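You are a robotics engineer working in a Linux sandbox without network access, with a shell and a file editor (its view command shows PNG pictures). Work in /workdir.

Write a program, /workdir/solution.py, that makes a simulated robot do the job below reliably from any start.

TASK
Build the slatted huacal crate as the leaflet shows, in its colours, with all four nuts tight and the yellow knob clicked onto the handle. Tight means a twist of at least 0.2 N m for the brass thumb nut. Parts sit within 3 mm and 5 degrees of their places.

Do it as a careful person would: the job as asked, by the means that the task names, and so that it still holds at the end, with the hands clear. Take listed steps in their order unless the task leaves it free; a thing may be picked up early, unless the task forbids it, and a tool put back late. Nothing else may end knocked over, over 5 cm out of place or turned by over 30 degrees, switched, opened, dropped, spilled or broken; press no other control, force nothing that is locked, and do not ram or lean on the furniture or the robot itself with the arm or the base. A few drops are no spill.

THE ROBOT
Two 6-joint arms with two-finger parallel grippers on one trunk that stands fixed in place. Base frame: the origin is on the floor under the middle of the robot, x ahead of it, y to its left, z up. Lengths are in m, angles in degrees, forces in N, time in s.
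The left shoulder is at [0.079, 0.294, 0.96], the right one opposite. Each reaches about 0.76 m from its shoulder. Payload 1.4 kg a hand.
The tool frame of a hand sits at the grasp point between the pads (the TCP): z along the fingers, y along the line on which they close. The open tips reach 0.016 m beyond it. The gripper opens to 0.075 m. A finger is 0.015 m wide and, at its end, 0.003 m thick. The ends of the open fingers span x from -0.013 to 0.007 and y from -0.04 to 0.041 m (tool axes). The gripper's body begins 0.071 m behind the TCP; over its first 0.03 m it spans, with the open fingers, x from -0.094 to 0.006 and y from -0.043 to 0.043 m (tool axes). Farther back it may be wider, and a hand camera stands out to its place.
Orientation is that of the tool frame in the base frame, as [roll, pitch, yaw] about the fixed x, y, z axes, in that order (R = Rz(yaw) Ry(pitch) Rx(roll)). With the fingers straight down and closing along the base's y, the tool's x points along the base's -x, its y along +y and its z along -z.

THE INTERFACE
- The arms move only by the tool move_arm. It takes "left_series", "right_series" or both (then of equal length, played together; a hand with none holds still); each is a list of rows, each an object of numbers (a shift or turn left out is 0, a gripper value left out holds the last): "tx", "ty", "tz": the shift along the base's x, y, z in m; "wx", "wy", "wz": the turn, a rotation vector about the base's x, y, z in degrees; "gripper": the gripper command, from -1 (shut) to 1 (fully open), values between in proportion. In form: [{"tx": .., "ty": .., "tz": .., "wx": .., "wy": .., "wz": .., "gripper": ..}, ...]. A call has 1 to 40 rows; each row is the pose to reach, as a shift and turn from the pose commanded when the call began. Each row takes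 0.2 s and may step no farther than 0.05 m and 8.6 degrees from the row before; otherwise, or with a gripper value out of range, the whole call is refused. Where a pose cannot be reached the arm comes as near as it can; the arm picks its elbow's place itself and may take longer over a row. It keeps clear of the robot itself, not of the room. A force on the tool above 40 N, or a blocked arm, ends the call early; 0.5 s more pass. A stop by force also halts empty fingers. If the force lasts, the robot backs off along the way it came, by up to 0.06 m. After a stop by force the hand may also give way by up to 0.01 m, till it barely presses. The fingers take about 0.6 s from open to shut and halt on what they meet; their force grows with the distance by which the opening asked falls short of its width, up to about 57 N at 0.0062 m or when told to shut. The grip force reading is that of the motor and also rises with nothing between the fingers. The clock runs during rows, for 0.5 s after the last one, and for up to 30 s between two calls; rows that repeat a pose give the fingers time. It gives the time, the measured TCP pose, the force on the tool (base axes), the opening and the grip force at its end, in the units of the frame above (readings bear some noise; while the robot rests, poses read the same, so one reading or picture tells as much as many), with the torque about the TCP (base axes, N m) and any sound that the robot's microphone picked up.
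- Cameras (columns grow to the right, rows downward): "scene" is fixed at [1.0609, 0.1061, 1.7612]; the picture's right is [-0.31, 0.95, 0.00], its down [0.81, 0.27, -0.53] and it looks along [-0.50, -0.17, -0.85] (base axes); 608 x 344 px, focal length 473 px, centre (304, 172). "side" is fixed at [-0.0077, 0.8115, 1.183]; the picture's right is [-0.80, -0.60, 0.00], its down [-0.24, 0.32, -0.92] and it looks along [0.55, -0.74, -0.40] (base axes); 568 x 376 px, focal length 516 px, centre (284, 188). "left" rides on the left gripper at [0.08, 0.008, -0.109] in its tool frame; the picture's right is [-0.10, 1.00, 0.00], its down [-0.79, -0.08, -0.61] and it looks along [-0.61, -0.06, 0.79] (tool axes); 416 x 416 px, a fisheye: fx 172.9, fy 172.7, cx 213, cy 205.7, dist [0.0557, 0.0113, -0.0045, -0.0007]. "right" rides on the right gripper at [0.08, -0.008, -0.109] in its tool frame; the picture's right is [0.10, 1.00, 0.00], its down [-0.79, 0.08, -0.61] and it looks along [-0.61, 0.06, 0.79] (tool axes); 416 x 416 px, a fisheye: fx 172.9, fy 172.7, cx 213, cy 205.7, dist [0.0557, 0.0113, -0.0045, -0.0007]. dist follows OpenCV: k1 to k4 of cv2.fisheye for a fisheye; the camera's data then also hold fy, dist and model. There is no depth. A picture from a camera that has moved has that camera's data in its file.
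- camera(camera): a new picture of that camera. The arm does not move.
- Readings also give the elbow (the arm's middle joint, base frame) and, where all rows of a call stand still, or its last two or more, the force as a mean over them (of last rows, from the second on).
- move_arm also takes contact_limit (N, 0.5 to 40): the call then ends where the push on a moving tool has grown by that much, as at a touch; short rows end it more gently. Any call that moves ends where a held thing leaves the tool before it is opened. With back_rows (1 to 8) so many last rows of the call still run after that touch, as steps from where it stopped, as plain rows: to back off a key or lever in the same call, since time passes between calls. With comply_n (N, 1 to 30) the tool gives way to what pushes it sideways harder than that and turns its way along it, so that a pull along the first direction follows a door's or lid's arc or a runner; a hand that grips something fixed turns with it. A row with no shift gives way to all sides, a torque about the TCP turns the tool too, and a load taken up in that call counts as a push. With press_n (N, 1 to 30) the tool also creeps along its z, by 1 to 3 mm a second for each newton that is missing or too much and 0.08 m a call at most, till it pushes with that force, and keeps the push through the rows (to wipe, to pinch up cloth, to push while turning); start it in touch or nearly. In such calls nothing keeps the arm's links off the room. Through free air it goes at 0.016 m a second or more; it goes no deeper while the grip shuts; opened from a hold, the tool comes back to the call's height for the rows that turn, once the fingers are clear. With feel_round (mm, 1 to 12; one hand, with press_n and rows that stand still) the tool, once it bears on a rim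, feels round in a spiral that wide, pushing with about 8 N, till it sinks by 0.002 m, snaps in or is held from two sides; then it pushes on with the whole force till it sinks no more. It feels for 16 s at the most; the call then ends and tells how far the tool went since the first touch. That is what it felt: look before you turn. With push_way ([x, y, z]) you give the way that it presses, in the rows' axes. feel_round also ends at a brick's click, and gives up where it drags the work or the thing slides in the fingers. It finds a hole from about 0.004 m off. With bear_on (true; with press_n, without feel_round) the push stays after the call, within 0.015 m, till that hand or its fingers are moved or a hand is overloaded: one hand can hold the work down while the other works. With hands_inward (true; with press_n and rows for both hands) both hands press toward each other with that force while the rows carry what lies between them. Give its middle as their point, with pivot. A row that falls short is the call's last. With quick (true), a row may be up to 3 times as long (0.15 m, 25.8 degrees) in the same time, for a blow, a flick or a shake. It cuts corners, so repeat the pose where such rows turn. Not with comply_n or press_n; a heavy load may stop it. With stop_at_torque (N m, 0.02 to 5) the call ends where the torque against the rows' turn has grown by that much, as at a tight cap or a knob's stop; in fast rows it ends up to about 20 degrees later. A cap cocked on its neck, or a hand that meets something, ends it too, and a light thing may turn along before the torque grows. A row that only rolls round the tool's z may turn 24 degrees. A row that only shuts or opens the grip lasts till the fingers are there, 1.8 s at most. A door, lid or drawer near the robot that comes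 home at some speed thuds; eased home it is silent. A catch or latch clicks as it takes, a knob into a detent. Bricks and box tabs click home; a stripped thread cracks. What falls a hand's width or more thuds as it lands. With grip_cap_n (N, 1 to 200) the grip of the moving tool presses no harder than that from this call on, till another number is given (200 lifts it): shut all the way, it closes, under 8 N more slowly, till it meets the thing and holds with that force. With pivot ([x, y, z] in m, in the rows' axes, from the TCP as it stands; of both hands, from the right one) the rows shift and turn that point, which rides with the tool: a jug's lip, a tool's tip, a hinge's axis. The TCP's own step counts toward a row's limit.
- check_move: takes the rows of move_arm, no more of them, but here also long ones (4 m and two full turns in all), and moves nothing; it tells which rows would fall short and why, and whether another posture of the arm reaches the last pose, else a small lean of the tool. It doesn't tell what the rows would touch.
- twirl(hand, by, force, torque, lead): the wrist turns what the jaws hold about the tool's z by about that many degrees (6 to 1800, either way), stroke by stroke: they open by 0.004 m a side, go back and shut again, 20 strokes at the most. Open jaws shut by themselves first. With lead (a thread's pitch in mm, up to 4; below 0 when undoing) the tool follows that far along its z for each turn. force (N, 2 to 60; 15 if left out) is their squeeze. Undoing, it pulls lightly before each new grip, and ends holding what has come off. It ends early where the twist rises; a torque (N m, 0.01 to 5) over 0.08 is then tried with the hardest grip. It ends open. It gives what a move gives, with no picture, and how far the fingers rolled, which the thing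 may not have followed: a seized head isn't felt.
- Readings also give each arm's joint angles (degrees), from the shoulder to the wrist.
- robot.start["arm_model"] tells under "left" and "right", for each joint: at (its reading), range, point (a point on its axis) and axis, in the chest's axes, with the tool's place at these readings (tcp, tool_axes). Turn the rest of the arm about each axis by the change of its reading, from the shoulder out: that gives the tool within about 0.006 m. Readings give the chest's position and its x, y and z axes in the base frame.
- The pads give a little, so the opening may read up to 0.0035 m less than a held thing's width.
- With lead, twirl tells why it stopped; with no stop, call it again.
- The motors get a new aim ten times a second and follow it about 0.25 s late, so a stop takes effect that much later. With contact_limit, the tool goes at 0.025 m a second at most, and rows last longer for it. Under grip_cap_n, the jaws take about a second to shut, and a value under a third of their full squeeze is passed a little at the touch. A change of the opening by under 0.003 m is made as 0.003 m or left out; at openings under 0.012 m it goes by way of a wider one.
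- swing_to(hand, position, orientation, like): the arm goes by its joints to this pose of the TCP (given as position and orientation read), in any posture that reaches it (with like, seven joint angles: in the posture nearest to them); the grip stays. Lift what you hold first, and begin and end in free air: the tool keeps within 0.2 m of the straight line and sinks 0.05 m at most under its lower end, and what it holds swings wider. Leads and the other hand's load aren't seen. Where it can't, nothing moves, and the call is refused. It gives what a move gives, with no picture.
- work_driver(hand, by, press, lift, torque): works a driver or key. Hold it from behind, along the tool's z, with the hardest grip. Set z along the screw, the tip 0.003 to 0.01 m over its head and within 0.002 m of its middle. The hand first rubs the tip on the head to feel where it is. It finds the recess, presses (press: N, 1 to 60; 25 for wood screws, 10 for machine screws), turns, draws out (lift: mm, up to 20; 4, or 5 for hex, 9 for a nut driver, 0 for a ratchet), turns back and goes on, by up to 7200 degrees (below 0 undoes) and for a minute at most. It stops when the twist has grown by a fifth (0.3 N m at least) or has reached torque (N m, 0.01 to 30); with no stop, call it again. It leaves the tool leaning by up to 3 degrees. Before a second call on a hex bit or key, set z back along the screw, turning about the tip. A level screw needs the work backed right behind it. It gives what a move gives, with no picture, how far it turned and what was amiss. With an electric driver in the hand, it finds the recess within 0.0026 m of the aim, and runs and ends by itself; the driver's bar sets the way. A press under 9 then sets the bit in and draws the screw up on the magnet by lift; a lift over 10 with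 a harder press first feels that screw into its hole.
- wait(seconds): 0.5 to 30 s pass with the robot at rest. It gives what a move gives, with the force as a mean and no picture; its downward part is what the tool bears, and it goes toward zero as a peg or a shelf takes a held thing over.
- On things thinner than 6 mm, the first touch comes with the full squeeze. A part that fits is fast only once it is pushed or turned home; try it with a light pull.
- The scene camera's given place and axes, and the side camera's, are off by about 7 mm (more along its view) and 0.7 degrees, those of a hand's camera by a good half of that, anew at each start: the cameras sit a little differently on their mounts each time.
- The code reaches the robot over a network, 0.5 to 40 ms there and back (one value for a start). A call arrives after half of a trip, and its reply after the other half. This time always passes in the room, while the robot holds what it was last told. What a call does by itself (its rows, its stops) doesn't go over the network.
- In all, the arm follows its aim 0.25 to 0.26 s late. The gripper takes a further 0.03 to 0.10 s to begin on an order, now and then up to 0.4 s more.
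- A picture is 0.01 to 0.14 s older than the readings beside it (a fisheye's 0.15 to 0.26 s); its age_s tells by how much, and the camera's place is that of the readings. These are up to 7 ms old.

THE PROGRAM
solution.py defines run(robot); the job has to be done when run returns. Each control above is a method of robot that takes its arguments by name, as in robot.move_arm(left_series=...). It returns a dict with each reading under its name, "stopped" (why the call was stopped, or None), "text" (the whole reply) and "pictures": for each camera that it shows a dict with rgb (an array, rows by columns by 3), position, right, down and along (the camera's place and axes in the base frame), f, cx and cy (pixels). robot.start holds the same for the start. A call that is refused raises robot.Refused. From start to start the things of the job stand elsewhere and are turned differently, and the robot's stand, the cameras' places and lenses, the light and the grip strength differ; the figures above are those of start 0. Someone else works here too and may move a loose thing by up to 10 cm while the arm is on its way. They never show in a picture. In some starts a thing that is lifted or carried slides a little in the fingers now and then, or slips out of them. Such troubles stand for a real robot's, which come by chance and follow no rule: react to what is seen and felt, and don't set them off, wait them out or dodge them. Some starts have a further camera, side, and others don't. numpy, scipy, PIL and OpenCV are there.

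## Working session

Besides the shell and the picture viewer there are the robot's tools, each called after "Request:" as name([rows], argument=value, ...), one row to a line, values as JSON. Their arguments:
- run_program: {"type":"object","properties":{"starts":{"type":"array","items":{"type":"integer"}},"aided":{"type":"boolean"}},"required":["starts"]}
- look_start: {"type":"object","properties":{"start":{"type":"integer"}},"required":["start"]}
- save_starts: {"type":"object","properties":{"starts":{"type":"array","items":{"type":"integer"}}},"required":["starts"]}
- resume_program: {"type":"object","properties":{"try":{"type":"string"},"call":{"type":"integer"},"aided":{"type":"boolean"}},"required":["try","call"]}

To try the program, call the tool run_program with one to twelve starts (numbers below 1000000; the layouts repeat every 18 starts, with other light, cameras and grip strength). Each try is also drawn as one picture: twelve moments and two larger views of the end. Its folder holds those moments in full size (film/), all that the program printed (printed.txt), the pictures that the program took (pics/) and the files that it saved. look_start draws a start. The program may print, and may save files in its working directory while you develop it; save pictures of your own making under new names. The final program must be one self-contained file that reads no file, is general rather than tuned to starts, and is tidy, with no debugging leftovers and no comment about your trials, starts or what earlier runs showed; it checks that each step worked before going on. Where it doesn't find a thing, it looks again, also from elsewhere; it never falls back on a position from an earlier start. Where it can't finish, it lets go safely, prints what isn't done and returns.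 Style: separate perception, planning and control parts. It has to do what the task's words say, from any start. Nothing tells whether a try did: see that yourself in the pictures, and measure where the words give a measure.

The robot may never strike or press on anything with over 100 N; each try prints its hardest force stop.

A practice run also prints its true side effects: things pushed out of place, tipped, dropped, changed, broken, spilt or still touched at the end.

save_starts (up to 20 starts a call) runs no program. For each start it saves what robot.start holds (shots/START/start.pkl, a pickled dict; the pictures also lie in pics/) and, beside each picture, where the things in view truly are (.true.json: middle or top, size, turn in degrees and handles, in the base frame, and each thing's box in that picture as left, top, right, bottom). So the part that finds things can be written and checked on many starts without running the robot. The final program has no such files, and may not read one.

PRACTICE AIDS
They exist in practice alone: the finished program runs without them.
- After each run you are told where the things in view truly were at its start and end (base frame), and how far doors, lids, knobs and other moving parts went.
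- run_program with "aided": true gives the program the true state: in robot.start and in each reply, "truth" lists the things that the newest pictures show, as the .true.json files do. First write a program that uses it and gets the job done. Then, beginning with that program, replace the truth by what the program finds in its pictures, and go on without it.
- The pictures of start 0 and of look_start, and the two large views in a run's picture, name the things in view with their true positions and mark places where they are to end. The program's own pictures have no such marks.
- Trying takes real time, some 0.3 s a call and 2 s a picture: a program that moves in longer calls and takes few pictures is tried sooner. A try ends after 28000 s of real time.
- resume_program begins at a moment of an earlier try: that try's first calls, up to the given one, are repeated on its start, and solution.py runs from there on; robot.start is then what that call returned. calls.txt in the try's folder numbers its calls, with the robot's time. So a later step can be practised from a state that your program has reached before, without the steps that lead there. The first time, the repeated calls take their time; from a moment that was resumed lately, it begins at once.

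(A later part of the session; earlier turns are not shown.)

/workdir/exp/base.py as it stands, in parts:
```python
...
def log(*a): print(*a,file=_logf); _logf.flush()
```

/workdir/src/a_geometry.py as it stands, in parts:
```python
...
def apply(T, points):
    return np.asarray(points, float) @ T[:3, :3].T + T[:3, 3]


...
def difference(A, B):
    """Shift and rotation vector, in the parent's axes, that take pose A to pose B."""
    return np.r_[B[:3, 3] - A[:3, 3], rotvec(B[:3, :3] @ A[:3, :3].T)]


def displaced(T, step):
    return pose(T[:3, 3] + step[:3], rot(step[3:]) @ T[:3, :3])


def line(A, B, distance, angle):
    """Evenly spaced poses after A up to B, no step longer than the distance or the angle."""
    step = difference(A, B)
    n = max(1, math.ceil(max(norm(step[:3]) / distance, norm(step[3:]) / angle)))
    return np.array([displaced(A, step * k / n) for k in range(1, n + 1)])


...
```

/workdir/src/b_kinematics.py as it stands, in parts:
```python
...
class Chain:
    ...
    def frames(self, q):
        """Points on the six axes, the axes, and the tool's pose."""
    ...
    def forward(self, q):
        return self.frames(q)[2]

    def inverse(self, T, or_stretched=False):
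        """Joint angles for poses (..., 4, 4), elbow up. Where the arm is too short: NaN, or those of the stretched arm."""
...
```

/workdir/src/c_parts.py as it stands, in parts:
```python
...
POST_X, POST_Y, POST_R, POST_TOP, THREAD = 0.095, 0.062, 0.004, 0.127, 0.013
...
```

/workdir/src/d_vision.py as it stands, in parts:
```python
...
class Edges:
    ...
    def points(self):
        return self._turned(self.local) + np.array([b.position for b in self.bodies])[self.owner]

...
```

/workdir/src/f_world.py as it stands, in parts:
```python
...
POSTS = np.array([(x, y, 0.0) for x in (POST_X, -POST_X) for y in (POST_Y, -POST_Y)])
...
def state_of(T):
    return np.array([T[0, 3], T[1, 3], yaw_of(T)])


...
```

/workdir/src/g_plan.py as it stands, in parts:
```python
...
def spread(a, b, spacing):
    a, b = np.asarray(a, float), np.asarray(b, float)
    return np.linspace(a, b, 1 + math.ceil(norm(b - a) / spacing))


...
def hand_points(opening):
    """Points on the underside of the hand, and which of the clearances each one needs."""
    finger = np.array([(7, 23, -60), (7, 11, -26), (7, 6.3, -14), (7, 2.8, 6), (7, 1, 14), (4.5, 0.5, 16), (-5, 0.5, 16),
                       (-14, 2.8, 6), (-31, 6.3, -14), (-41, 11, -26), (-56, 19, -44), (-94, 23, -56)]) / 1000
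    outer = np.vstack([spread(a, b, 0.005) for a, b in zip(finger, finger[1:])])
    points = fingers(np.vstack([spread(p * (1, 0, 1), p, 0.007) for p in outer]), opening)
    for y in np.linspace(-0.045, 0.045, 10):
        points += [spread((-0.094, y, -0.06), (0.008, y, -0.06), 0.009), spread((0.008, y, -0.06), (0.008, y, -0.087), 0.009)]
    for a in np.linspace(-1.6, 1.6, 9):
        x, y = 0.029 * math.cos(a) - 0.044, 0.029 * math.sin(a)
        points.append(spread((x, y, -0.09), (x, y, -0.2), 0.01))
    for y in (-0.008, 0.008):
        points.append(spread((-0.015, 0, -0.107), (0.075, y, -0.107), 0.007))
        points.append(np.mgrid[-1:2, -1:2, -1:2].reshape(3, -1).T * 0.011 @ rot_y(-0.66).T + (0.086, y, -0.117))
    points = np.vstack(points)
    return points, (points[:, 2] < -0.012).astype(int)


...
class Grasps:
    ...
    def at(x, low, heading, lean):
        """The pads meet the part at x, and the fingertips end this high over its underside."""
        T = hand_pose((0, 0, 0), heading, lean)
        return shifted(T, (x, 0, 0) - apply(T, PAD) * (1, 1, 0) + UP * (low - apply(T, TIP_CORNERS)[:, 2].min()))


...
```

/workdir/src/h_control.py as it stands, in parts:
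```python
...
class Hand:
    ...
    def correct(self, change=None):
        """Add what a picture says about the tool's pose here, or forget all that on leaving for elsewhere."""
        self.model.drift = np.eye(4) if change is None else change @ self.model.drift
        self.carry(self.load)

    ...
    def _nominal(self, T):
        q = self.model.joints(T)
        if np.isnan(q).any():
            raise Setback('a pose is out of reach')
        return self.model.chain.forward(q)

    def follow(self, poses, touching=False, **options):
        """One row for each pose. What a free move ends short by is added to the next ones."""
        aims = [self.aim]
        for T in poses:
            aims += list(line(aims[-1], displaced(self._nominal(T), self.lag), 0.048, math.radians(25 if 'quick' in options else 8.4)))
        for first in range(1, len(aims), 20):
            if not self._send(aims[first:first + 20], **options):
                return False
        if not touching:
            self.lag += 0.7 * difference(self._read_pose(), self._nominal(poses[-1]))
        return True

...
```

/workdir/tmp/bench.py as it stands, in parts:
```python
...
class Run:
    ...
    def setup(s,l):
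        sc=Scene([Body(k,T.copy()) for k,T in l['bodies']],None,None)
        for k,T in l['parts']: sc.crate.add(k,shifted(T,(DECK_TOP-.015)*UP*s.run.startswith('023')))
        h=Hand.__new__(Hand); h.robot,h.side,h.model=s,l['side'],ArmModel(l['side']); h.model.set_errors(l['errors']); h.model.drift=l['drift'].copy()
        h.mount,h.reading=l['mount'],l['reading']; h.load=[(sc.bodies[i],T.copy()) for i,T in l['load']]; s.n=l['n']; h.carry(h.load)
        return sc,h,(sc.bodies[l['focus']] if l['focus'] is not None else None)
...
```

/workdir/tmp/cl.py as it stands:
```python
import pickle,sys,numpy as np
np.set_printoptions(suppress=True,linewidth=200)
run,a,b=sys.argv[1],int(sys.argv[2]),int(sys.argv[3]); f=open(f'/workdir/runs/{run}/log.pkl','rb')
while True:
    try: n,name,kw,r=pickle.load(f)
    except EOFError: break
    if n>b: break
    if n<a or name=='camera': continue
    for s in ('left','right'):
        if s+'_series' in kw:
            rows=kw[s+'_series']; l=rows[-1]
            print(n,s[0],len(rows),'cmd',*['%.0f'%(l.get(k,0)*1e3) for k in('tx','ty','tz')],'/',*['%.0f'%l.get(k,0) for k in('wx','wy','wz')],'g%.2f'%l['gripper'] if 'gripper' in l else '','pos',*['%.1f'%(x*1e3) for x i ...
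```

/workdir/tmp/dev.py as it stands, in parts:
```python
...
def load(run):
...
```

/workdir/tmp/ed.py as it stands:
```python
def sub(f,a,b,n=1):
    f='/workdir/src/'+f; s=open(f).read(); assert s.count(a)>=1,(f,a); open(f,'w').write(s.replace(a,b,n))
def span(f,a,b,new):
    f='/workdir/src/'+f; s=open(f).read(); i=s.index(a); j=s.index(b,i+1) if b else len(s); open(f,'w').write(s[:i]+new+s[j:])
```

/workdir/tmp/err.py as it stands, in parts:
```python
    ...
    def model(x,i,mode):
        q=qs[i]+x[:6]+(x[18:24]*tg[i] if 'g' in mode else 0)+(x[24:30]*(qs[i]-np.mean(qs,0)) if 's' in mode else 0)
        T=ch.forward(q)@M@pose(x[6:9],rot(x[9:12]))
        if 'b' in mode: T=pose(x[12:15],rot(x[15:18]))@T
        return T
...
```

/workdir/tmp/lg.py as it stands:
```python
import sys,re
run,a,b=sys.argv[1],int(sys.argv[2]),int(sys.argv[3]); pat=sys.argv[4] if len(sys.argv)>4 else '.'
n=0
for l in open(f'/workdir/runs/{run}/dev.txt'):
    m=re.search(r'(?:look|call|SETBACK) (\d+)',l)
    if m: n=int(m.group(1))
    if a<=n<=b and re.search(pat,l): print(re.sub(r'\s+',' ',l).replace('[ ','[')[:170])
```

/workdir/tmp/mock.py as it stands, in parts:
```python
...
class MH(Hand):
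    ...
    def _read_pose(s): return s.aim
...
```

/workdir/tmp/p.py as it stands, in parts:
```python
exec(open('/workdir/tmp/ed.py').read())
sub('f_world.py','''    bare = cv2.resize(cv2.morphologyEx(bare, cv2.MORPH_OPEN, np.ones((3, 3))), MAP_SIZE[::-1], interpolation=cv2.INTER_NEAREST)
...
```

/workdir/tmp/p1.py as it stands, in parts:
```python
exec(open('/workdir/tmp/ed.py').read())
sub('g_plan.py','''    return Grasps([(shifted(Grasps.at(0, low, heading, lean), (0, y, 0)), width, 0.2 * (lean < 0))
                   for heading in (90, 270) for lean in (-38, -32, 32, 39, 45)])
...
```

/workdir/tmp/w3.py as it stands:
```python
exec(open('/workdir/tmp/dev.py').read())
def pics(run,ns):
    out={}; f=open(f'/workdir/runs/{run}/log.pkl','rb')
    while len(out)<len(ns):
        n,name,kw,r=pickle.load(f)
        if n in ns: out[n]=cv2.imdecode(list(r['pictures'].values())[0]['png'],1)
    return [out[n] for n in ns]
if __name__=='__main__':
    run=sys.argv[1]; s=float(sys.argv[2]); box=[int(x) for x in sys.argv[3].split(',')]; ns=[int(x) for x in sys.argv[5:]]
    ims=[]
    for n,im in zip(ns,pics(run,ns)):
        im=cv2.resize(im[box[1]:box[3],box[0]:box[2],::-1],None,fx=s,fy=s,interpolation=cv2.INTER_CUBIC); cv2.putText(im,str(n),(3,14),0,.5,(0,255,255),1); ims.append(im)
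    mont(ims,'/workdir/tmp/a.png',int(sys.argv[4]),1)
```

```bash
cd /workdir; cat > tmp/c6.py <<'E'
import pickle,sys,numpy as np,glob
for run in sorted(glob.glob('/workdir/runs/0[23]*/log.pkl')):
    f=open(run,'rb')
    while True:
        try: n,name,kw,r=pickle.load(f)
        except Exception: break
        if name=='move_arm' and r.get('stopped') and 'blocked' in r['stopped']:
            s='left' if '(left' in r['stopped'] else 'right'
            print(run.split('/')[-2],n,s,r[s+'_joint angles'],r[s+'_position'],r[s+'_orientation'],r[s+'_elbow'],r[s+'_force'],r['stopped'][:110])
E
python3 tmp/c6.py; python3 tmp/cl.py 030_start64 1372 1379; python3 tmp/cl.py 030_start64 1403 1408;  python3 tmp/lg.py 030_start64 1260 1345 | grep -v "load\|over\|peck" | cut -c1-200
```

```text
030_start64 1377 right [35.8, 34.6, 0.0, 117.5, 24.2, 127.7, -83.2] [0.419, -0.2092, 0.81] [-170.2, -36.8, -65.5] [0.198, -0.2011, 1.177] [0.1, 0.1, 1.5] stopped in row 2 (right hand): the arm was blocked (forearm on something outside); the commanded pose is now t
030_start64 1407 left [25.9, 40.2, 0.0, 113.2, 29.6, 124.4, -76.4] [0.4164, 0.2702, 0.783] [174.4, -34.1, 78.4] [0.2309, 0.2169, 1.162] [0.0, -0.1, -0.4] stopped in row 2 (left hand): the arm was blocked (forearm on something outside); the commanded pose is now th
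030_start64 1577 right [32.3, 37.8, 0.0, 114.2, 16.4, 127.4, -87.4] [0.4575, -0.2092, 0.8044] [-163.5, -35.8, -69.6] [0.213, -0.2031, 1.1691] [0.2, 0.8, 0.2] stopped in row 3 (right hand): the arm was blocked (forearm on something outside); the commanded pose is now t
030_start64 1601 right [34.2, 40.5, 0.0, 108.3, 21.7, 131.5, -79.6] [0.4626, -0.1989, 0.8131] [-159.3, -37.8, -76.9] [0.218, -0.192, 1.161] [0.0, 0.0, -0.7] stopped in row 7 (right hand): the arm was blocked (forearm on something outside); the commanded pose is now t
1372 r 3 cmd 2 -11 27 / -0 0 0  pos 219.8 27.6 791.9 yaw -78.0 F -0 -0 0 T 0.01 0.0 -0.05 w 23.8 
1373 r 20 cmd 147 -226 180 / -64 -29 10  pos 365.3 -196.4 973.9 yaw -65.2 F -2 -1 -2 T 0.1 0.0 -0.04 w 23.8 
1374 r 11 cmd 13 -31 -167 / -13 1 4  pos 389.7 -223.4 817.6 yaw -59.4 F -1 -0 2 T 0.04 0.01 -0.02 w 23.8 
1376 r 5 cmd -2 -19 -39 / -2 2 -0  pos 413.3 -214.6 805.9 yaw -64.3 F -2 -1 6 T 0.06 -0.08 0.0 w 23.8 
1377 r 2 cmd -20 -20 -28 / -4 6 -0  pos 419.0 -209.2 810.0 yaw -65.5 F 0 0 2 T 0.01 -0.05 -0.02 w 23.8 stopped in row 2 (right hand): the arm was blocked (forearm on somethi
1378 r 20 cmd -26 -15 107 / 43 -49 -70  pos 387.3 -229.8 910.0 yaw -149.0 F 1 1 -0 T 0.02 0.06 0.03 w 23.8 
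1379 r 14 cmd 10 17 -126 / 24 -20 -31  pos 396.9 -214.5 788.0 yaw 168.6 F 0 1 -0 T 0.0 0.0 0.0 w 23.8 
1403 l 3 cmd -4 11 26 / -0 0 -0  pos 390.0 302.5 792.1 yaw 106.3 F 2 0 -1 T 0.0 0.02 0.02 w 23.9 
1404 l 20 cmd 2 -37 16 / 84 -4 -27  pos 402.1 260.9 829.6 yaw 75.9 F -3 3 5 T -0.58 0.0 -0.35 w 23.9 
1406 l 6 cmd -3 17 -46 / 2 2 -0  pos 407.9 277.0 788.1 yaw 77.3 F -1 3 4 T -0.08 0.06 0.01 w 23.9 
1407 l 2 cmd -8 2 -13 / 3 2 -1  pos 416.4 270.2 783.0 yaw 78.4 F 0 -0 -0 T -0.01 -0.05 -0.02 w 23.9 stopped in row 2 (left hand): the arm was blocked (forearm on somethin
1408 l 20 cmd -20 14 24 / -74 -30 61  pos 391.1 286.1 802.4 yaw 150.1 F 0 1 -1 T 0.0 0.02 -0.01 w 23.9 
 look 1260 [0. -0. -0.2] 0.01 flo57/200 *nut46/55 
 at [0. -0. 0.5] 
 width 0.0241 0.026 
nut left [0.095 0.062 0.114] 52 t 1947.0 
SETBACK 1269 the left arm was stopped: stopped in row 8 (left hand): the held thing left the tool; the commanded pose is now the measured one 
 lost nut 
 refound floor [0.3814 0.0262 0.74 ] [array([0.3683, 0.0271, 0.74 ])] 
 look 1271 [-0. 1.5 -0.8] 0.06 flo342/772 
 found nut [0.2801 0.1388 0.74 ] tipped 1 unsure True 
== step call 1272 cpu 132 t 1953.3 
pick left nut [0.257 0.191 0.74 ] grasp 0.0 32.0 True t 1953.3 
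 look 1276 [0.2 -0.7 0.4] 0.15 flo204/432 *nut43/55 
 look 1278 [0.1 0.3 -0.1] 0.17 flo211/411 *nut42/53 
 at [-0.7 0.3 -0.6] 
 width 0.0252 0.026 
nut left [0.095 0.062 0.114] 48 t 1972.0 
 look 1287 [0.2 1.2 -0.8] 0.21 *flo290/919 
 by colour [-0.004 0. 0. ] 
 look 1290 [0.3 -0.2 -0.2] 0.2 *flo264/837 
 look 1293 [0.1 -1.1 0.4] 0.32 *flo234/778 
 by colour [-0.004 0. -0.04 ] 
 look 1296 [0.3 0.2 -0.5] 0.14 *flo250/808 
 look 1302 [0. -0. -0.1] 0.19 *flo280/888 
 turned [-7.6 -1.5 6.7] [-2.1 -0.3 -1.1] [-0.04 -0.03 0.01] 
== step call 1314 cpu 139 t 2025.5 
run down left [0.095 0.062 0.114] 
 look 1318 [-0. 1.1 -0.8] 0.2 *flo396/905 
 look 1321 [-0. 0.4 -0.3] 0.12 *flo371/878 
 look 1326 [0.1 -0.1 0.1] 0.09 *flo325/840 
SETBACK 1328 a nut is not where it should be 
== step call 1330 cpu 140 t 2048.9 
inspect nut [0.2791 0.1394 0.74 ] left 
 look 1333 [0.3 4. -2. ] 0.21 flo184/825 
 found nut [0.2239 0.0421 0.74 ] tipped 2 unsure True 
 found nut [0.2838 0.1311 0.74 ] tipped 1 unsure False 
== step call 1333 cpu 144 t 2054.8 
pick left nut [0.345 0.407 0.74 ] grasp 0.0 45.0 True t 2054.8 
 look 1335 [0. 0. 0.] 0.0 *nut35/53 
 look 1337 [0.2 -1.8 1.1] 0.11 flo476/838 *nut24/52 
 at [0.3 -0.2 -0.4] 
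 width 0.0241 0.026 
put left nut [0.398 0.307 0.747] -165.0 
```

```bash
cd /workdir; cat > tmp/c7.py <<'E'
exec(open('/workdir/tmp/cb.py').read())
R=Run('030_start64'); L=load('030_start64'); by={e[0]:e for e in L}
for n,ln in ((1374,1375),(1376,1375),(1404,1405),(1406,1405),(1577,None),(1601,None)):
    l=R.at(ln) if ln else [l for l in R.looks if l['n']<n][-1]
    sc,h,f=R.setup(l); h.correct(); h.reading=by[n][3]; T=h.tool; q=h.joints; P,A,_=h.model.chain.frames(q)
    pts=apply(l['after'][1],sc.crate.shape.edges[:,:3]); pts=np.vstack([pts,apply(l['after'][1],POSTS+(0,0,POST_TOP))]); t=apply(inv(T),pts)
    w=apply(inv(T),P[4]); k=norm(t-w,axis=1).argmin(); w3=apply(inv(T),P[3]); k3=norm(t-w3,axis=1).argmin()
    ax=(t[:,2]<-0.06)&(t[:,2]>-0.2); r=np.hypot(t[:,0]+.044,t[:,1]); k2=np.where(ax,r,9).argmin()
    print(n,'crate',state_of(l['after'][1]),'wrist',P[4],'nearest',t[k],'d %.3f'%norm(t[k]-w),'| axis',t[k2],'r %.3f'%r[k2],'| j4',w3,'d %.3f'%norm(t[k3]-w3))
E
python3 tmp/c7.py; python3 tmp/w3.py 030_start64 1.6 0,0,416,416 2 1375 1405; ls runs/030_start64/film | head -20; ls start0/pics
```

```text
1374 crate [0.369 0.024 1.609] wrist [ 0.323 -0.104  0.922] nearest [-0.059 -0.036 -0.15 ] d 0.046 | axis [-0.059 -0.036 -0.15 ] r 0.039 | j4 [ 0.001 -0.007 -0.222] d 0.097
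1376 crate [0.369 0.024 1.609] wrist [ 0.335 -0.102  0.91 ] nearest [-0.057 -0.023 -0.16 ] d 0.032 | axis [-0.057 -0.023 -0.16 ] r 0.026 | j4 [ 0.002 -0.006 -0.222] d 0.086
1404 crate [0.361 0.015 1.648] wrist [0.358 0.131 0.933] nearest [-0.08   0.001 -0.159] d 0.030 | axis [-0.078  0.01  -0.157] r 0.036 | j4 [-0.012  0.012 -0.233] d 0.101
1406 crate [0.361 0.015 1.648] wrist [0.369 0.15  0.898] nearest [-0.08   0.007 -0.19 ] d 0.032 | axis [-0.076  0.005 -0.197] r 0.033 | j4 [-0.015  0.01  -0.234] d 0.072
1577 crate [0.385 0.026 1.627] wrist [ 0.368 -0.105  0.908] nearest [-0.065 -0.011 -0.167] d 0.029 | axis [-0.063 -0.014 -0.168] r 0.023 | j4 [ 0.002 -0.002 -0.222] d 0.085
1601 crate [0.419 0.048 1.777] wrist [ 0.376 -0.085  0.909] nearest [-0.088  0.006 -0.143] d 0.051 | axis [-0.087  0.    -0.121] r 0.043 | j4 [ 0.005 -0.009 -0.218] d 0.103
00_0s.png
01_96s.png
02_155s.png
03_295s.png
04_455s.png
05_780s.png
06_963s.png
07_1319s.png
08_1622s.png
09_2214s.png
10_2587s.png
11_2762s.png
000_left.json
000_left.png
000_right.json
000_right.png
000_scene.json
000_scene.png
000_side.json
000_side.png
```

```bash
cd /workdir; python3 - <<'E'
import pickle
f=open('runs/030_start64/log.pkl','rb'); r=pickle.load(f)[3]
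for j in r['arm_model']['right']['joints'] if 'joints' in r['arm_model']['right'] else [r['arm_model']['right']]: print(j)
E
python3 tmp/jl.py 030_start64 1755 1766 | cut -c1-220; python3 tmp/jl.py 030_start57 1376 1380 | cut -c1-220;  cat tmp/jl.py
```

```text
{'at': [-25.06, 6.22, 0.0, 101.37, 72.1, 90.57, -24.81], 'range': [[-148.0, 173.0], [-88.0, 118.0], [0.0, 0.0], [2.0, 175.0], [-88.0, 88.0], [2.0, 178.0], [-118.0, 118.0]], 'point': [[0.06, -0.3, -0.0409], [0.0781, -0.3084, 0.0], [0.0781, -0.3084, 0.0], [0.1041, -0.3206, 0.2624], [0.332, -0.4272, 0.2456], [0.3682, -0.4441, 0.1718], [0.3324, -0.4278, 0.1363]], 'axis': [[0.0, 0.0, 1.0], [0.4235, 0.9059, 0.0], [0.0, 0.0, 0.0], [0.4235, 0.9059, 0.0], [0.4235, 0.9059, 0.0], [-0.9059, 0.4235, -0.0054], [0.0007, -0.0114, -0.9999]], 'slides': [False, False, False, False, False, False, False], 'tcp': [0.2885, -0.4291, 0.0053], 'tool_axes': [[-1.0, 0.0043, -0.0007], [0.0043, 0.9999, -0.0114], [0.0007, -0.0114, -0.9999]]}
1755 r 7 [43.8, 40.9, 0.0, 72.2, 80.7, 115.5, 116.3] [0.3754, -0.0468, 0.8794] [-178.1, 28.7, 111.2] [1.7, 1.8, 5.0] 
1756 r 3 [44.8, 40.3, 0.0, 73.6, 79.7, 117.2, 116.3] [0.3738, -0.046, 0.8794] [-179.1, 30.2, 112.1] [0.9, 1.4, 2.9] 
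1757 r 1 [44.9, 40.5, 0.0, 73.5, 79.9, 118.4, 117.1] [0.3757, -0.0477, 0.8788] [-179.7, 31.4, 111.4] [0.4, -0.2, -0.3] 
1758 r 3 [44.8, 40.6, 0.0, 73.0, 80.3, 119.1, 117.4] [0.3787, -0.0495, 0.8816] [179.7, 32.0, 111.0] [-0.8, -1.0, 0.1] 
1759 r 4 [45.5, 40.8, 0.0, 65.6, 87.6, 119.1, 117.4] [0.3781, -0.0427, 0.9121] [179.9, 32.0, 111.8] [0.0, -1.3, 0.2] 
1760 r 20 [45.8, 40.7, 0.0, 66.2, 87.6, 118.8, 113.5] [0.3716, -0.0435, 0.9106] [-177.1, 31.8, 116.9] [-0.3, -0.7, 0.0] 
1761 r 20 [46.3, 38.0, 0.0, 71.3, 87.6, 116.9, 93.6] [0.3387, -0.061, 0.9107] [-162.8, 26.7, 140.9] [0.5, 0.7, -0.3] 
1762 r 20 [46.6, 36.2, 0.0, 76.0, 87.8, 114.7, 74.4] [0.31, -0.0801, 0.9121] [-153.1, 16.7, 160.6] [-0.4, -1.4, 0.6] 
1763 r 20 [46.6, 34.6, 0.0, 79.8, 87.6, 112.2, 58.2] [0.2904, -0.0974, 0.915] [-149.6, 5.8, 174.3] [0.0, 0.2, 0.7] 
1764 r 20 [46.6, 33.7, 0.0, 82.7, 87.7, 109.8, 42.1] [0.2766, -0.1128, 0.9185] [-149.7, -5.4, -172.8] [-1.0, 0.2, 0.6] 
1765 r 20 [46.1, 33.1, 0.0, 85.1, 87.6, 106.9, 26.1] [0.2681, -0.127, 0.9206] [-153.7, -16.0, -159.9] [1.2, 1.6, 0.7] 
1766 l 2 [-32.1, -2.8, 0.0, 108.7, 68.6, 90.2, -8.5] [0.2585, 0.4331, 0.971] [179.0, 5.4, -156.4] [-0.4, 0.9, -0.3] 
1376 r 4 [24.5, 16.7, 0.0, 96.1, 54.8, 60.8, -68.0] [0.387, -0.101, 0.9362] [-178.6, 31.5, -83.9] [1.2, 0.6, -0.4] 
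1377 r 16 [-34.5, -4.8, 0.0, 109.9, 66.3, 88.6, -11.3] [0.2582, -0.4414, 0.9728] [-179.7, 8.7, 157.0] [0.5, 0.7, 0.3] 
1378 l 20 [69.1, 55.8, 0.0, 33.9, 88.0, 111.3, -95.7] [0.3313, -0.1275, 0.9565] [179.8, -21.4, 15.6] [0.4, -0.8, 0.1] 
1379 l 8 [69.5, 70.6, 0.0, 38.7, 66.6, 112.0, -98.7] [0.3458, -0.1713, 0.8124] [179.2, -22.3, 12.8] [-0.6, 2.2, 0.6] 
import pickle,sys,numpy as np
run,a,b=sys.argv[1],int(sys.argv[2]),int(sys.argv[3]); f=open(f'/workdir/runs/{run}/log.pkl','rb')
while True:
    try: n,name,kw,r=pickle.load(f)
    except EOFError: break
    if n>b: break
    if n<a or name=='camera': continue
    for s in ('left','right'):
        if s+'_series' in kw: print(n,s[0],len(kw[s+'_series']),r[s+'_joint angles'],r[s+'_position'],r[s+'_orientation'],r[s+'_force'],(r['text'].split('\n')[0] if len(sys.argv)>4 else '')[:260])
```

```bash
cd /workdir; python3 - <<'E'
exec(open('/workdir/tmp/ed.py').read())
sub('h_control.py','''    def follow(self, poses,''','''    def _command(self, T):
        """The aim that makes up for the lag, as far as the wrist's range allows."""
        aim, chain = displaced(self._nominal(T), self.lag), self.model.chain
        q = chain.inverse(aim)
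        wrist = np.clip(q[3:], 0.994 * chain.low[3:], 0.994 * chain.high[3:])
        return chain.forward(np.r_[q[:3], wrist]) if np.abs(wrist - q[3:]).max() > 0 else aim

    def follow(self, poses,''')
sub('h_control.py','line(aims[-1], displaced(self._nominal(T), self.lag), 0.048','line(aims[-1], self._command(T), 0.048')
sub('g_plan.py','''        points += [spread((-0.094, y, -0.06), (0.008, y, -0.06), 0.009), spread((0.008, y, -0.06), (0.008, y, -0.087), 0.009)]
    for a in np.linspace(-1.6, 1.6, 9):
        x, y = 0.029 * math.cos(a) - 0.044, 0.029 * math.sin(a)
        points.append(spread((x, y, -0.09), (x, y, -0.2), 0.01))
''','''        points.append(spread((-0.094, y, -0.06), (0.008, y, -0.06), 0.009))
        points += [spread((x, y, -0.069), (x, y, -0.087), 0.009) for x in (-0.094, 0.008)]
    for a in np.arange(16) * math.pi / 8:
        x, y = 0.031 * math.cos(a) - 0.044, 0.031 * math.sin(a)
        points.append(spread((x, y, -0.09), (x, y, -0.2), 0.01))
''')
E
python3 -c "
import numpy as np
print(np.abs(np.clip(np.array([np.nan]*3),-1,1)-np.nan).max()>0)"; sed -n 1,200p tmp/mock.py | cut -c1-200 | head -90
```

```text
False
exec(open('/workdir/tmp/dev.py').read())
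LOG=[]; import re
def log(*a):
    if not str(a[0]).startswith('    '): LOG.append(a)
class MH(Hand):
    force=torque=np.zeros(3)
    def __init__(s,side):
        s.side=side; s.model=ArmModel(side); s.load=[]; s.shut=False; s.lag=np.zeros(6); s.reading={'time_s':0,'stopped':None,'text':''}; s.w=0; s.aim=None; s.robot=type("R",(),dict(camera=lambda s,**
        s.reading[side+'_force']=np.zeros(3)
    def _read_pose(s): return s.aim
    opening=property(lambda s:s.w)
    def _send(s,aims,opening=None,**kw):
        for a in aims:
            if s.model.chain.margin(s.model.chain.inverse(a))<-.02: LOG.append(('LIMIT',s.side,np.degrees(s.model.chain.inverse(a)).round())); break
        s.aim=aims[-1]; s.reading['time_s']+=len(aims)*.2+.5; s.carry(s.load)
        if opening is not None: s.w=opening or (getattr(s,'next_w',0) if 'grip_cap_n' in kw else 0)
        s.reading['stopped']='torque' if 'stop_at_torque' in kw else None
        return True
class MW(Worker):
    def pick(s,hand,body,g): hand.next_w=grasps_of(body).widths[g]-.002; super().pick(hand,body,g)
    def pull_floor(s,hand,*a): hand.next_w=.006; super().pull_floor(hand,*a)
    def stroke(s,hand,*a): hand.next_w=.025; return super().stroke(hand,*a)
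    def hold_crate(s,hand,*a): hand.next_w=.032; return super().hold_crate(hand,*a)
    def click_on(s,hand,*a): s.other(hand).next_w=.022; return super().click_on(hand,*a)
    def move_crate(s,hand,*a): hand.next_w=.011; return super().move_crate(hand,*a)
press_together=lambda *a:True; tip_shift=lambda *a:np.zeros(3)
Scene.look=lambda s,h,f=None:None
def mock_job(sc,H):
    J=Job(H,sc); J.worker=MW(H,sc); return J
def scene_of(s):
    d=pickle.load(open('/workdir/tmp/scenes.pkl','rb'))[s]; H=[MH('left'),MH('right')]
    for h,e in zip(H,d['errors']): h.model.set_errors(e); h.aim=h._nominal(mirrored(h,*PARK))
    return Scene([Body(k,T) for k,T in d['bodies']],d['table'],d['other']),H
def brief(a):
    if a[0]=='pick': return '%s:%s(%d,%d)'%(a[1][0],a[2],a[5]*1e3,a[6])
    if a[0]=='put': return '>%.2f,%.2f'%tuple(a[3][:2])
    if a[0]=='pull': return 'PULL%s%d'%(a[1][0],np.linalg.norm(a[3])*100)
    if a[0]=='drag': return 'DRAG%s-%s%d'%(a[1][0],a[2],np.linalg.norm(a[4])*100)
    if a[0]=='crate': return 'CRATE%s%.2f'%(a[1][0],a[2][1])
    if a[0]=='thread': return '#'
    if a[0] in('nut','run down','tighten','hold','rod','knob'): return a[0].upper()[:4].strip()+a[1][0]+(str(a[3]) if a[0]=='nut' else '')
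    return ' '.join(map(str,a))
if __name__=='__main__':
    exec(open('/workdir/tmp/lay.py').read().split("if __name__")[0].split('\n',1)[1]); ims=[]
    for s in map(int,sys.argv[1:]):
        sc,H=scene_of(s); J=mock_job(sc,H); LOG.clear(); t=time.time(); ims.append(plan_img(sc.bodies)); shown=False
        try:
            for k in range(80):
                if not J.step(): break
                if sc.crate.parts and not shown: ims.append(plan_img(sc.bodies)); shown=True
        except Setback as e: LOG.append(('SETBACK',e))
        if not shown: ims.append(plan_img(sc.bodies))
        ims.append(plan_img(sc.bodies))
        print(s,'cpu %.0f robot %.0f'%(time.time()-t,sum(h.reading['time_s'] for h in H)),re.sub(r'[lr]:(short|red|white|green|blue)\S+ #','#',' '.join(map(brief,LOG))).replace('# ','#').replace('l:nu
    mont(ims,'/workdir/tmp/a.png',3,.8)
```

```bash
cd /workdir; python3 - <<'E'
exec(open('/workdir/tmp/ed.py').read())
sub('h_control.py','''            self.lag += 0.7 * difference(self._read_pose(), self._nominal(poses[-1]))
''','''            goal = self._nominal(poses[-1])
            self.lag = difference(goal, aims[-1]) + 0.7 * difference(self._read_pose(), goal)
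''')
E
grep -n "def displaced" -B8 -A22 src/a_geometry.py; sed -i 's/^Scene.look=lambda s,h,f=None:None/Scene.look=lambda s,h,f=None:None; is_absent=lambda *a:False/' tmp/mock.py
(python3 tmp/mock.py 0 1 2 3 4 5 6 7 8 > tmp/m1.out 2>&1 & python3 tmp/mock.py 9 10 11 12 13 14 15 16 17 > tmp/m2.out 2>&1; wait); cat tmp/m1.out tmp/m2.out | cut -c1-420
```

```text
62-    return pose(T[:3, 3] + shift, T[:3, :3])
63-
64-
65-def difference(A, B):
66-    """Shift and rotation vector, in the parent's axes, that take pose A to pose B."""
67-    return np.r_[B[:3, 3] - A[:3, 3], rotvec(B[:3, :3] @ A[:3, :3].T)]
68-
69-
70:def displaced(T, step):
71-    return pose(T[:3, 3] + step[:3], rot(step[3:]) @ T[:3, :3])
72-
73-
74-def line(A, B, distance, angle):
75-    """Evenly spaced poses after A up to B, no step longer than the distance or the angle."""
76-    step = difference(A, B)
77-    n = max(1, math.ceil(max(norm(step[:3]) / distance, norm(step[3:]) / angle)))
78-    return np.array([displaced(A, step * k / n) for k in range(1, n + 1)])
79-
80-
81-def yaw_of(T):
82-    return math.atan2(T[1, 0], T[0, 0])
83-
84-
85-def wrap(angle, period=2 * math.pi):
86-    return (angle + period / 2) % period - period / 2
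87-
88-
89-def placed(states, points):
90-    """Where points of a thing lie in each of its states (x, y, yaw)."""
91-    z = (points[:, 0] + 1j * points[:, 1]) * np.exp(1j * states[..., 2:]) + states[..., :1] + 1j * states[..., 1:2]
92-    return np.stack([z.real, z.imag], -1)
0 cpu 19 robot 1129 r:rest(70,18) >0.40,-0.60 l:nut(0,0) >0.40,0.30 l:red(-47,45) >0.38,0.46 PULLr16 PULLr16 PULLr4 ##############N53 RUNl N53 RUNr N52 RUNl l:nut(0,39) NUTl34 RUNr HOLDr TIGHl TIGHl HOLDl TIGHr TIGHr r:rod(-114,32) RODr HOLDl l:knob(0,32) >0.40,0.30 l:knob(0,30) KNOBl CRATEl0.18 r:rest(-70,18) >0.41,-0.07
1 cpu 16 robot 1134 r:rest(70,45) >0.46,-0.40 l:nut(0,0) >0.36,0.38 l:red(-5,25) >0.58,0.16 PULLr9 l:white(5,32) >0.34,0.44 l:nut(0,0) >0.48,0.36 ##############N53 RUNl N53 RUNl N53 RUNr l:nut(0,39) NUTl34 RUNr HOLDr TIGHl TIGHl HOLDl TIGHr TIGHr r:rod(-114,32) RODr HOLDl l:knob(0,10) >0.40,0.30 l:knob(0,38) KNOBl CRATEl0.20 r:rest(-70,18) >0.31,-0.04
2 cpu 20 robot 1231 r:rest(-70,18) >0.32,-0.62 l:green(5,18) >0.40,0.30 r:nut(0,0) >0.38,-0.30 r:nut(0,0) >0.38,-0.36 l:white(5,18) >0.42,0.40 l:red(5,25) >0.36,0.42 PULLl16 PULLl4 l:nut(0,0) >0.38,0.24 l:red(-5,18) >0.60,0.20 ##############N53 RUNl r:nut(0,18) NUTr52 RUNr r:nut(0,18) NUTr52 RUNr r:nut(0,39) NUTr38 RUNl HOLDr TIGHl TIGHl HOLDl TIGHr TIGHr r:rod(-114,32) RODr HOLDl r:knob(0,0) >0.50,-0.04 l:knob(0,38)
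3 cpu 18 robot 1097 r:rest(-70,18) >0.40,-0.42 r:blue(0,18) >0.38,-0.26 r:short(0,18) >0.28,-0.28 DRAGr-short6 PULLl12 PULLr4 ##############N53 RUNl N53 RUNr N52 RUNl l:nut(0,25) NUTl30 RUNr HOLDr TIGHl TIGHl HOLDl TIGHr TIGHr r:rod(-114,32) RODr HOLDl l:knob(0,22) KNOBl CRATEr-0.06 r:rest(70,39) >0.33,0.18
4 cpu 23 robot 1246 r:rest(-70,18) >0.62,-0.38 l:nut(0,0) >0.34,0.28 r:nut(0,0) >0.38,-0.30 l:nut(0,0) >0.34,0.22 r:nut(0,0) >0.42,-0.26 PULLl16 PULLr9 PULLl4 DRAGl-red4 l:red(-33,25) >0.38,0.38 #######DRAGl-white7 ##DRAGr-short12 #####N53 RUNl N53 RUNl r:nut(0,18) NUTr52 RUNr r:nut(0,18) NUTr52 RUNr HOLDr TIGHl TIGHl HOLDl TIGHr TIGHr r:rod(-114,32) RODr HOLDl r:knob(0,0) >0.50,-0.04 l:knob(0,38) KNOBl CRATEl0.13 r:
5 cpu 20 robot 1156 r:rest(-70,0) >0.30,-0.44 r:blue(0,18) >0.40,-0.26 l:nut(0,0) >0.36,0.26 l:red(5,25) >0.34,0.52 PULLl12 PULLr9 ##############N52 RUNl N52 RUNl l:nut(0,25) NUTl51 RUNr l:nut(0,39) NUTl34 RUNr HOLDr TIGHl TIGHl HOLDl TIGHr TIGHr r:rod(-114,39) RODr HOLDl l:knob(0,32) >0.40,0.30 l:knob(0,38) KNOBl CRATEl0.24 r:rest(-70,18) >0.39,-0.00
6 cpu 18 robot 1153 r:rest(-70,18) >0.42,-0.26 l:nut(0,0) >0.40,0.32 r:blue(0,18) >0.48,-0.28 r:blue(0,18) >0.28,-0.26 PULLl16 PULLl16 PULLl2 ##############N53 RUNr N53 RUNl N53 RUNl l:nut(0,25) NUTl30 RUNr HOLDl TIGHr TIGHr HOLDr TIGHl TIGHl r:rod(-114,32) RODr HOLDl r:knob(0,25) >0.50,0.02 l:knob(0,38) KNOBl CRATEl0.41 r:rest(-70,18) >0.35,0.16
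7 cpu 19 robot 1174 r:rest(70,18) >0.44,-0.42 l:nut(0,0) >0.44,0.28 l:white(-5,18) >0.32,0.32 r:nut(0,0) >0.34,-0.22 PULLr12 PULLl16 PULLl6 ##############r:nut(0,18) NUTr53 RUNr N52 RUNl N52 RUNl N52 RUNr HOLDr TIGHl TIGHl HOLDl TIGHr TIGHr r:rod(-114,32) RODr HOLDl r:knob(0,0) >0.46,-0.12 l:knob(0,30) KNOBl CRATEl0.20 r:rest(-70,18) >0.37,-0.05
Traceback (most recent call last):
  File "/workdir/tmp/mock.py", line 46, in <module>
    sc,H=scene_of(s); J=mock_job(sc,H); LOG.clear(); t=time.time(); ims.append(plan_img(sc.bodies)); shown=False
         ~~~~~~~~^^^
  File "/workdir/tmp/mock.py", line 31, in scene_of
    d=pickle.load(open('/workdir/tmp/scenes.pkl','rb'))[s]; H=[MH('left'),MH('right')]
      ~~~~~~~~~~~~~~~~~~~~~~~~~~~~~~~~~~~~~~~~~~~~~~~~~^^^
KeyError: 8
9 cpu 18 robot 1125 r:rest(-70,10) >0.32,-0.44 l:nut(0,0) >0.40,0.30 PULLr9 PULLl16 l:red(5,18) >0.38,0.36 ##############N53 RUNl N53 RUNr N52 RUNl l:nut(0,32) NUTl32 RUNr HOLDr TIGHl TIGHl HOLDl TIGHr TIGHr r:rod(-114,32) RODr HOLDl r:knob(0,0) >0.42,-0.14 l:knob(0,30) KNOBl CRATEr-0.15 r:rest(70,32) >0.36,0.10
10 cpu 20 robot 1127 r:rest(-70,18) >0.48,-0.34 r:nut(0,0) >0.34,-0.26 PULLl12 PULLl16 PULLr2 r:nut(0,0) >0.46,-0.26 ##############N53 RUNl r:nut(0,18) NUTr52 RUNr r:nut(0,18) NUTr52 RUNr N52 RUNl HOLDr TIGHl TIGHl HOLDl TIGHr TIGHr r:rod(-114,32) RODr HOLDl r:knob(0,0) >0.50,0.00 l:knob(0,38) KNOBl CRATEr-0.14 r:rest(70,18) >0.32,0.10
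11 cpu 19 robot 1162 r:rest(-70,18) >0.38,-0.34 r:blue(0,18) >0.44,-0.46 r:red(-19,45) >0.42,-0.52 l:white(-5,32) >0.56,0.64 PULLl12 PULLl16 PULLl12 ##############N53 RUNl N53 RUNl N53 RUNr l:nut(0,39) NUTl34 RUNr HOLDr TIGHl TIGHl HOLDl TIGHr TIGHr r:rod(-114,32) RODr HOLDl r:knob(0,0) >0.42,-0.14 l:knob(0,38) KNOBl CRATEr-0.10 r:rest(70,39) >0.38,0.16
12 cpu 19 robot 1121 r:rest(-70,18) >0.62,-0.22 l:short(0,18) >0.36,0.32 l:nut(0,0) >0.44,0.36 l:nut(0,39) >0.34,0.38 PULLr16 PULLl12 PULLl2 #########DRAGl-short12 #####N53 RUNl N53 RUNl N53 RUNr l:nut(0,32) NUTl32 RUNr HOLDr TIGHl TIGHl HOLDl TIGHr TIGHr r:rod(-114,32) RODr HOLDl l:knob(0,38) KNOBl CRATEl0.24 r:rest(-70,18) >0.42,-0.00
13 cpu 19 robot 1195 r:rest(70,18) >0.38,-0.52 r:blue(0,18) >0.34,-0.28 l:nut(0,0) >0.38,0.32 l:nut(0,0) >0.34,0.28 l:red(-5,18) >0.38,0.38 PULLl12 PULLr9 l:white(-5,25) >0.56,0.14 ##############N53 RUNr N52 RUNl N52 RUNl l:nut(0,32) NUTl32 RUNr HOLDr TIGHl TIGHl HOLDl TIGHr TIGHr r:rod(-114,32) RODr HOLDl r:knob(0,0) >0.50,-0.02 l:knob(0,38) KNOBl CRATEl0.13 r:rest(-70,18) >0.39,-0.12
14 cpu 19 robot 1160 r:rest(70,18) >0.38,-0.60 r:nut(0,0) >0.38,-0.28 l:white(5,18) >0.36,0.34 l:red(-5,39) >0.48,0.42 PULLr16 PULLr16 PULLl16 #########DRAGr-short10 #####N53 RUNl N53 RUNl r:nut(0,18) NUTr53 RUNr l:nut(0,39) NUTl30 RUNr HOLDl TIGHr TIGHr HOLDr TIGHl TIGHl r:rod(-114,32) RODr HOLDl r:knob(0,32) >0.38,0.22 l:knob(0,30) KNOBl CRATEl0.17 r:rest(-70,18) >0.40,-0.08
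15 cpu 17 robot 1082 r:rest(-70,18) >0.60,-0.14 r:short(0,18) >0.40,-0.32 PULLl16 PULLl12 ##############N53 RUNl N53 RUNl N53 RUNr l:nut(0,25) NUTl32 RUNr HOLDr TIGHl TIGHl HOLDl TIGHr TIGHr r:rod(-114,32) RODr HOLDl l:knob(0,32) >0.40,0.30 l:knob(0,30) KNOBl CRATEr-0.18 r:rest(70,39) >0.38,0.07
16 cpu 20 robot 1165 r:rest(-70,18) >0.34,-0.34 r:short(0,18) >0.32,-0.42 l:nut(0,0) >0.36,0.28 r:knob(0,0) >0.40,-0.24 r:blue(0,18) >0.38,-0.18 PULLl12 PULLl16 ##############N52 RUNl N52 RUNl N52 RUNr l:nut(0,25) NUTl32 RUNr HOLDr TIGHl TIGHl HOLDl TIGHr TIGHr r:rod(-114,32) RODr HOLDl r:knob(0,0) >0.50,-0.04 l:knob(0,38) KNOBl CRATEr-0.04 r:rest(70,45) >0.35,0.21
17 cpu 20 robot 1177 r:rest(70,18) >0.40,-0.46 r:nut(0,0) >0.38,-0.30 l:nut(0,0) >0.36,0.22 l:white(-5,18) >0.38,0.36 l:red(-5,18) >0.38,0.46 PULLl16 PULLr9 #########DRAGr-short4 #####N52 RUNl N52 RUNl r:nut(0,18) NUTr52 RUNr l:nut(0,39) NUTl34 RUNr HOLDr TIGHl TIGHl HOLDl TIGHr TIGHr r:rod(-114,32) RODr HOLDl r:knob(0,0) >0.42,-0.14 l:knob(0,30) KNOBl CRATEl0.28 r:rest(-70,18) >0.37,0.04
```

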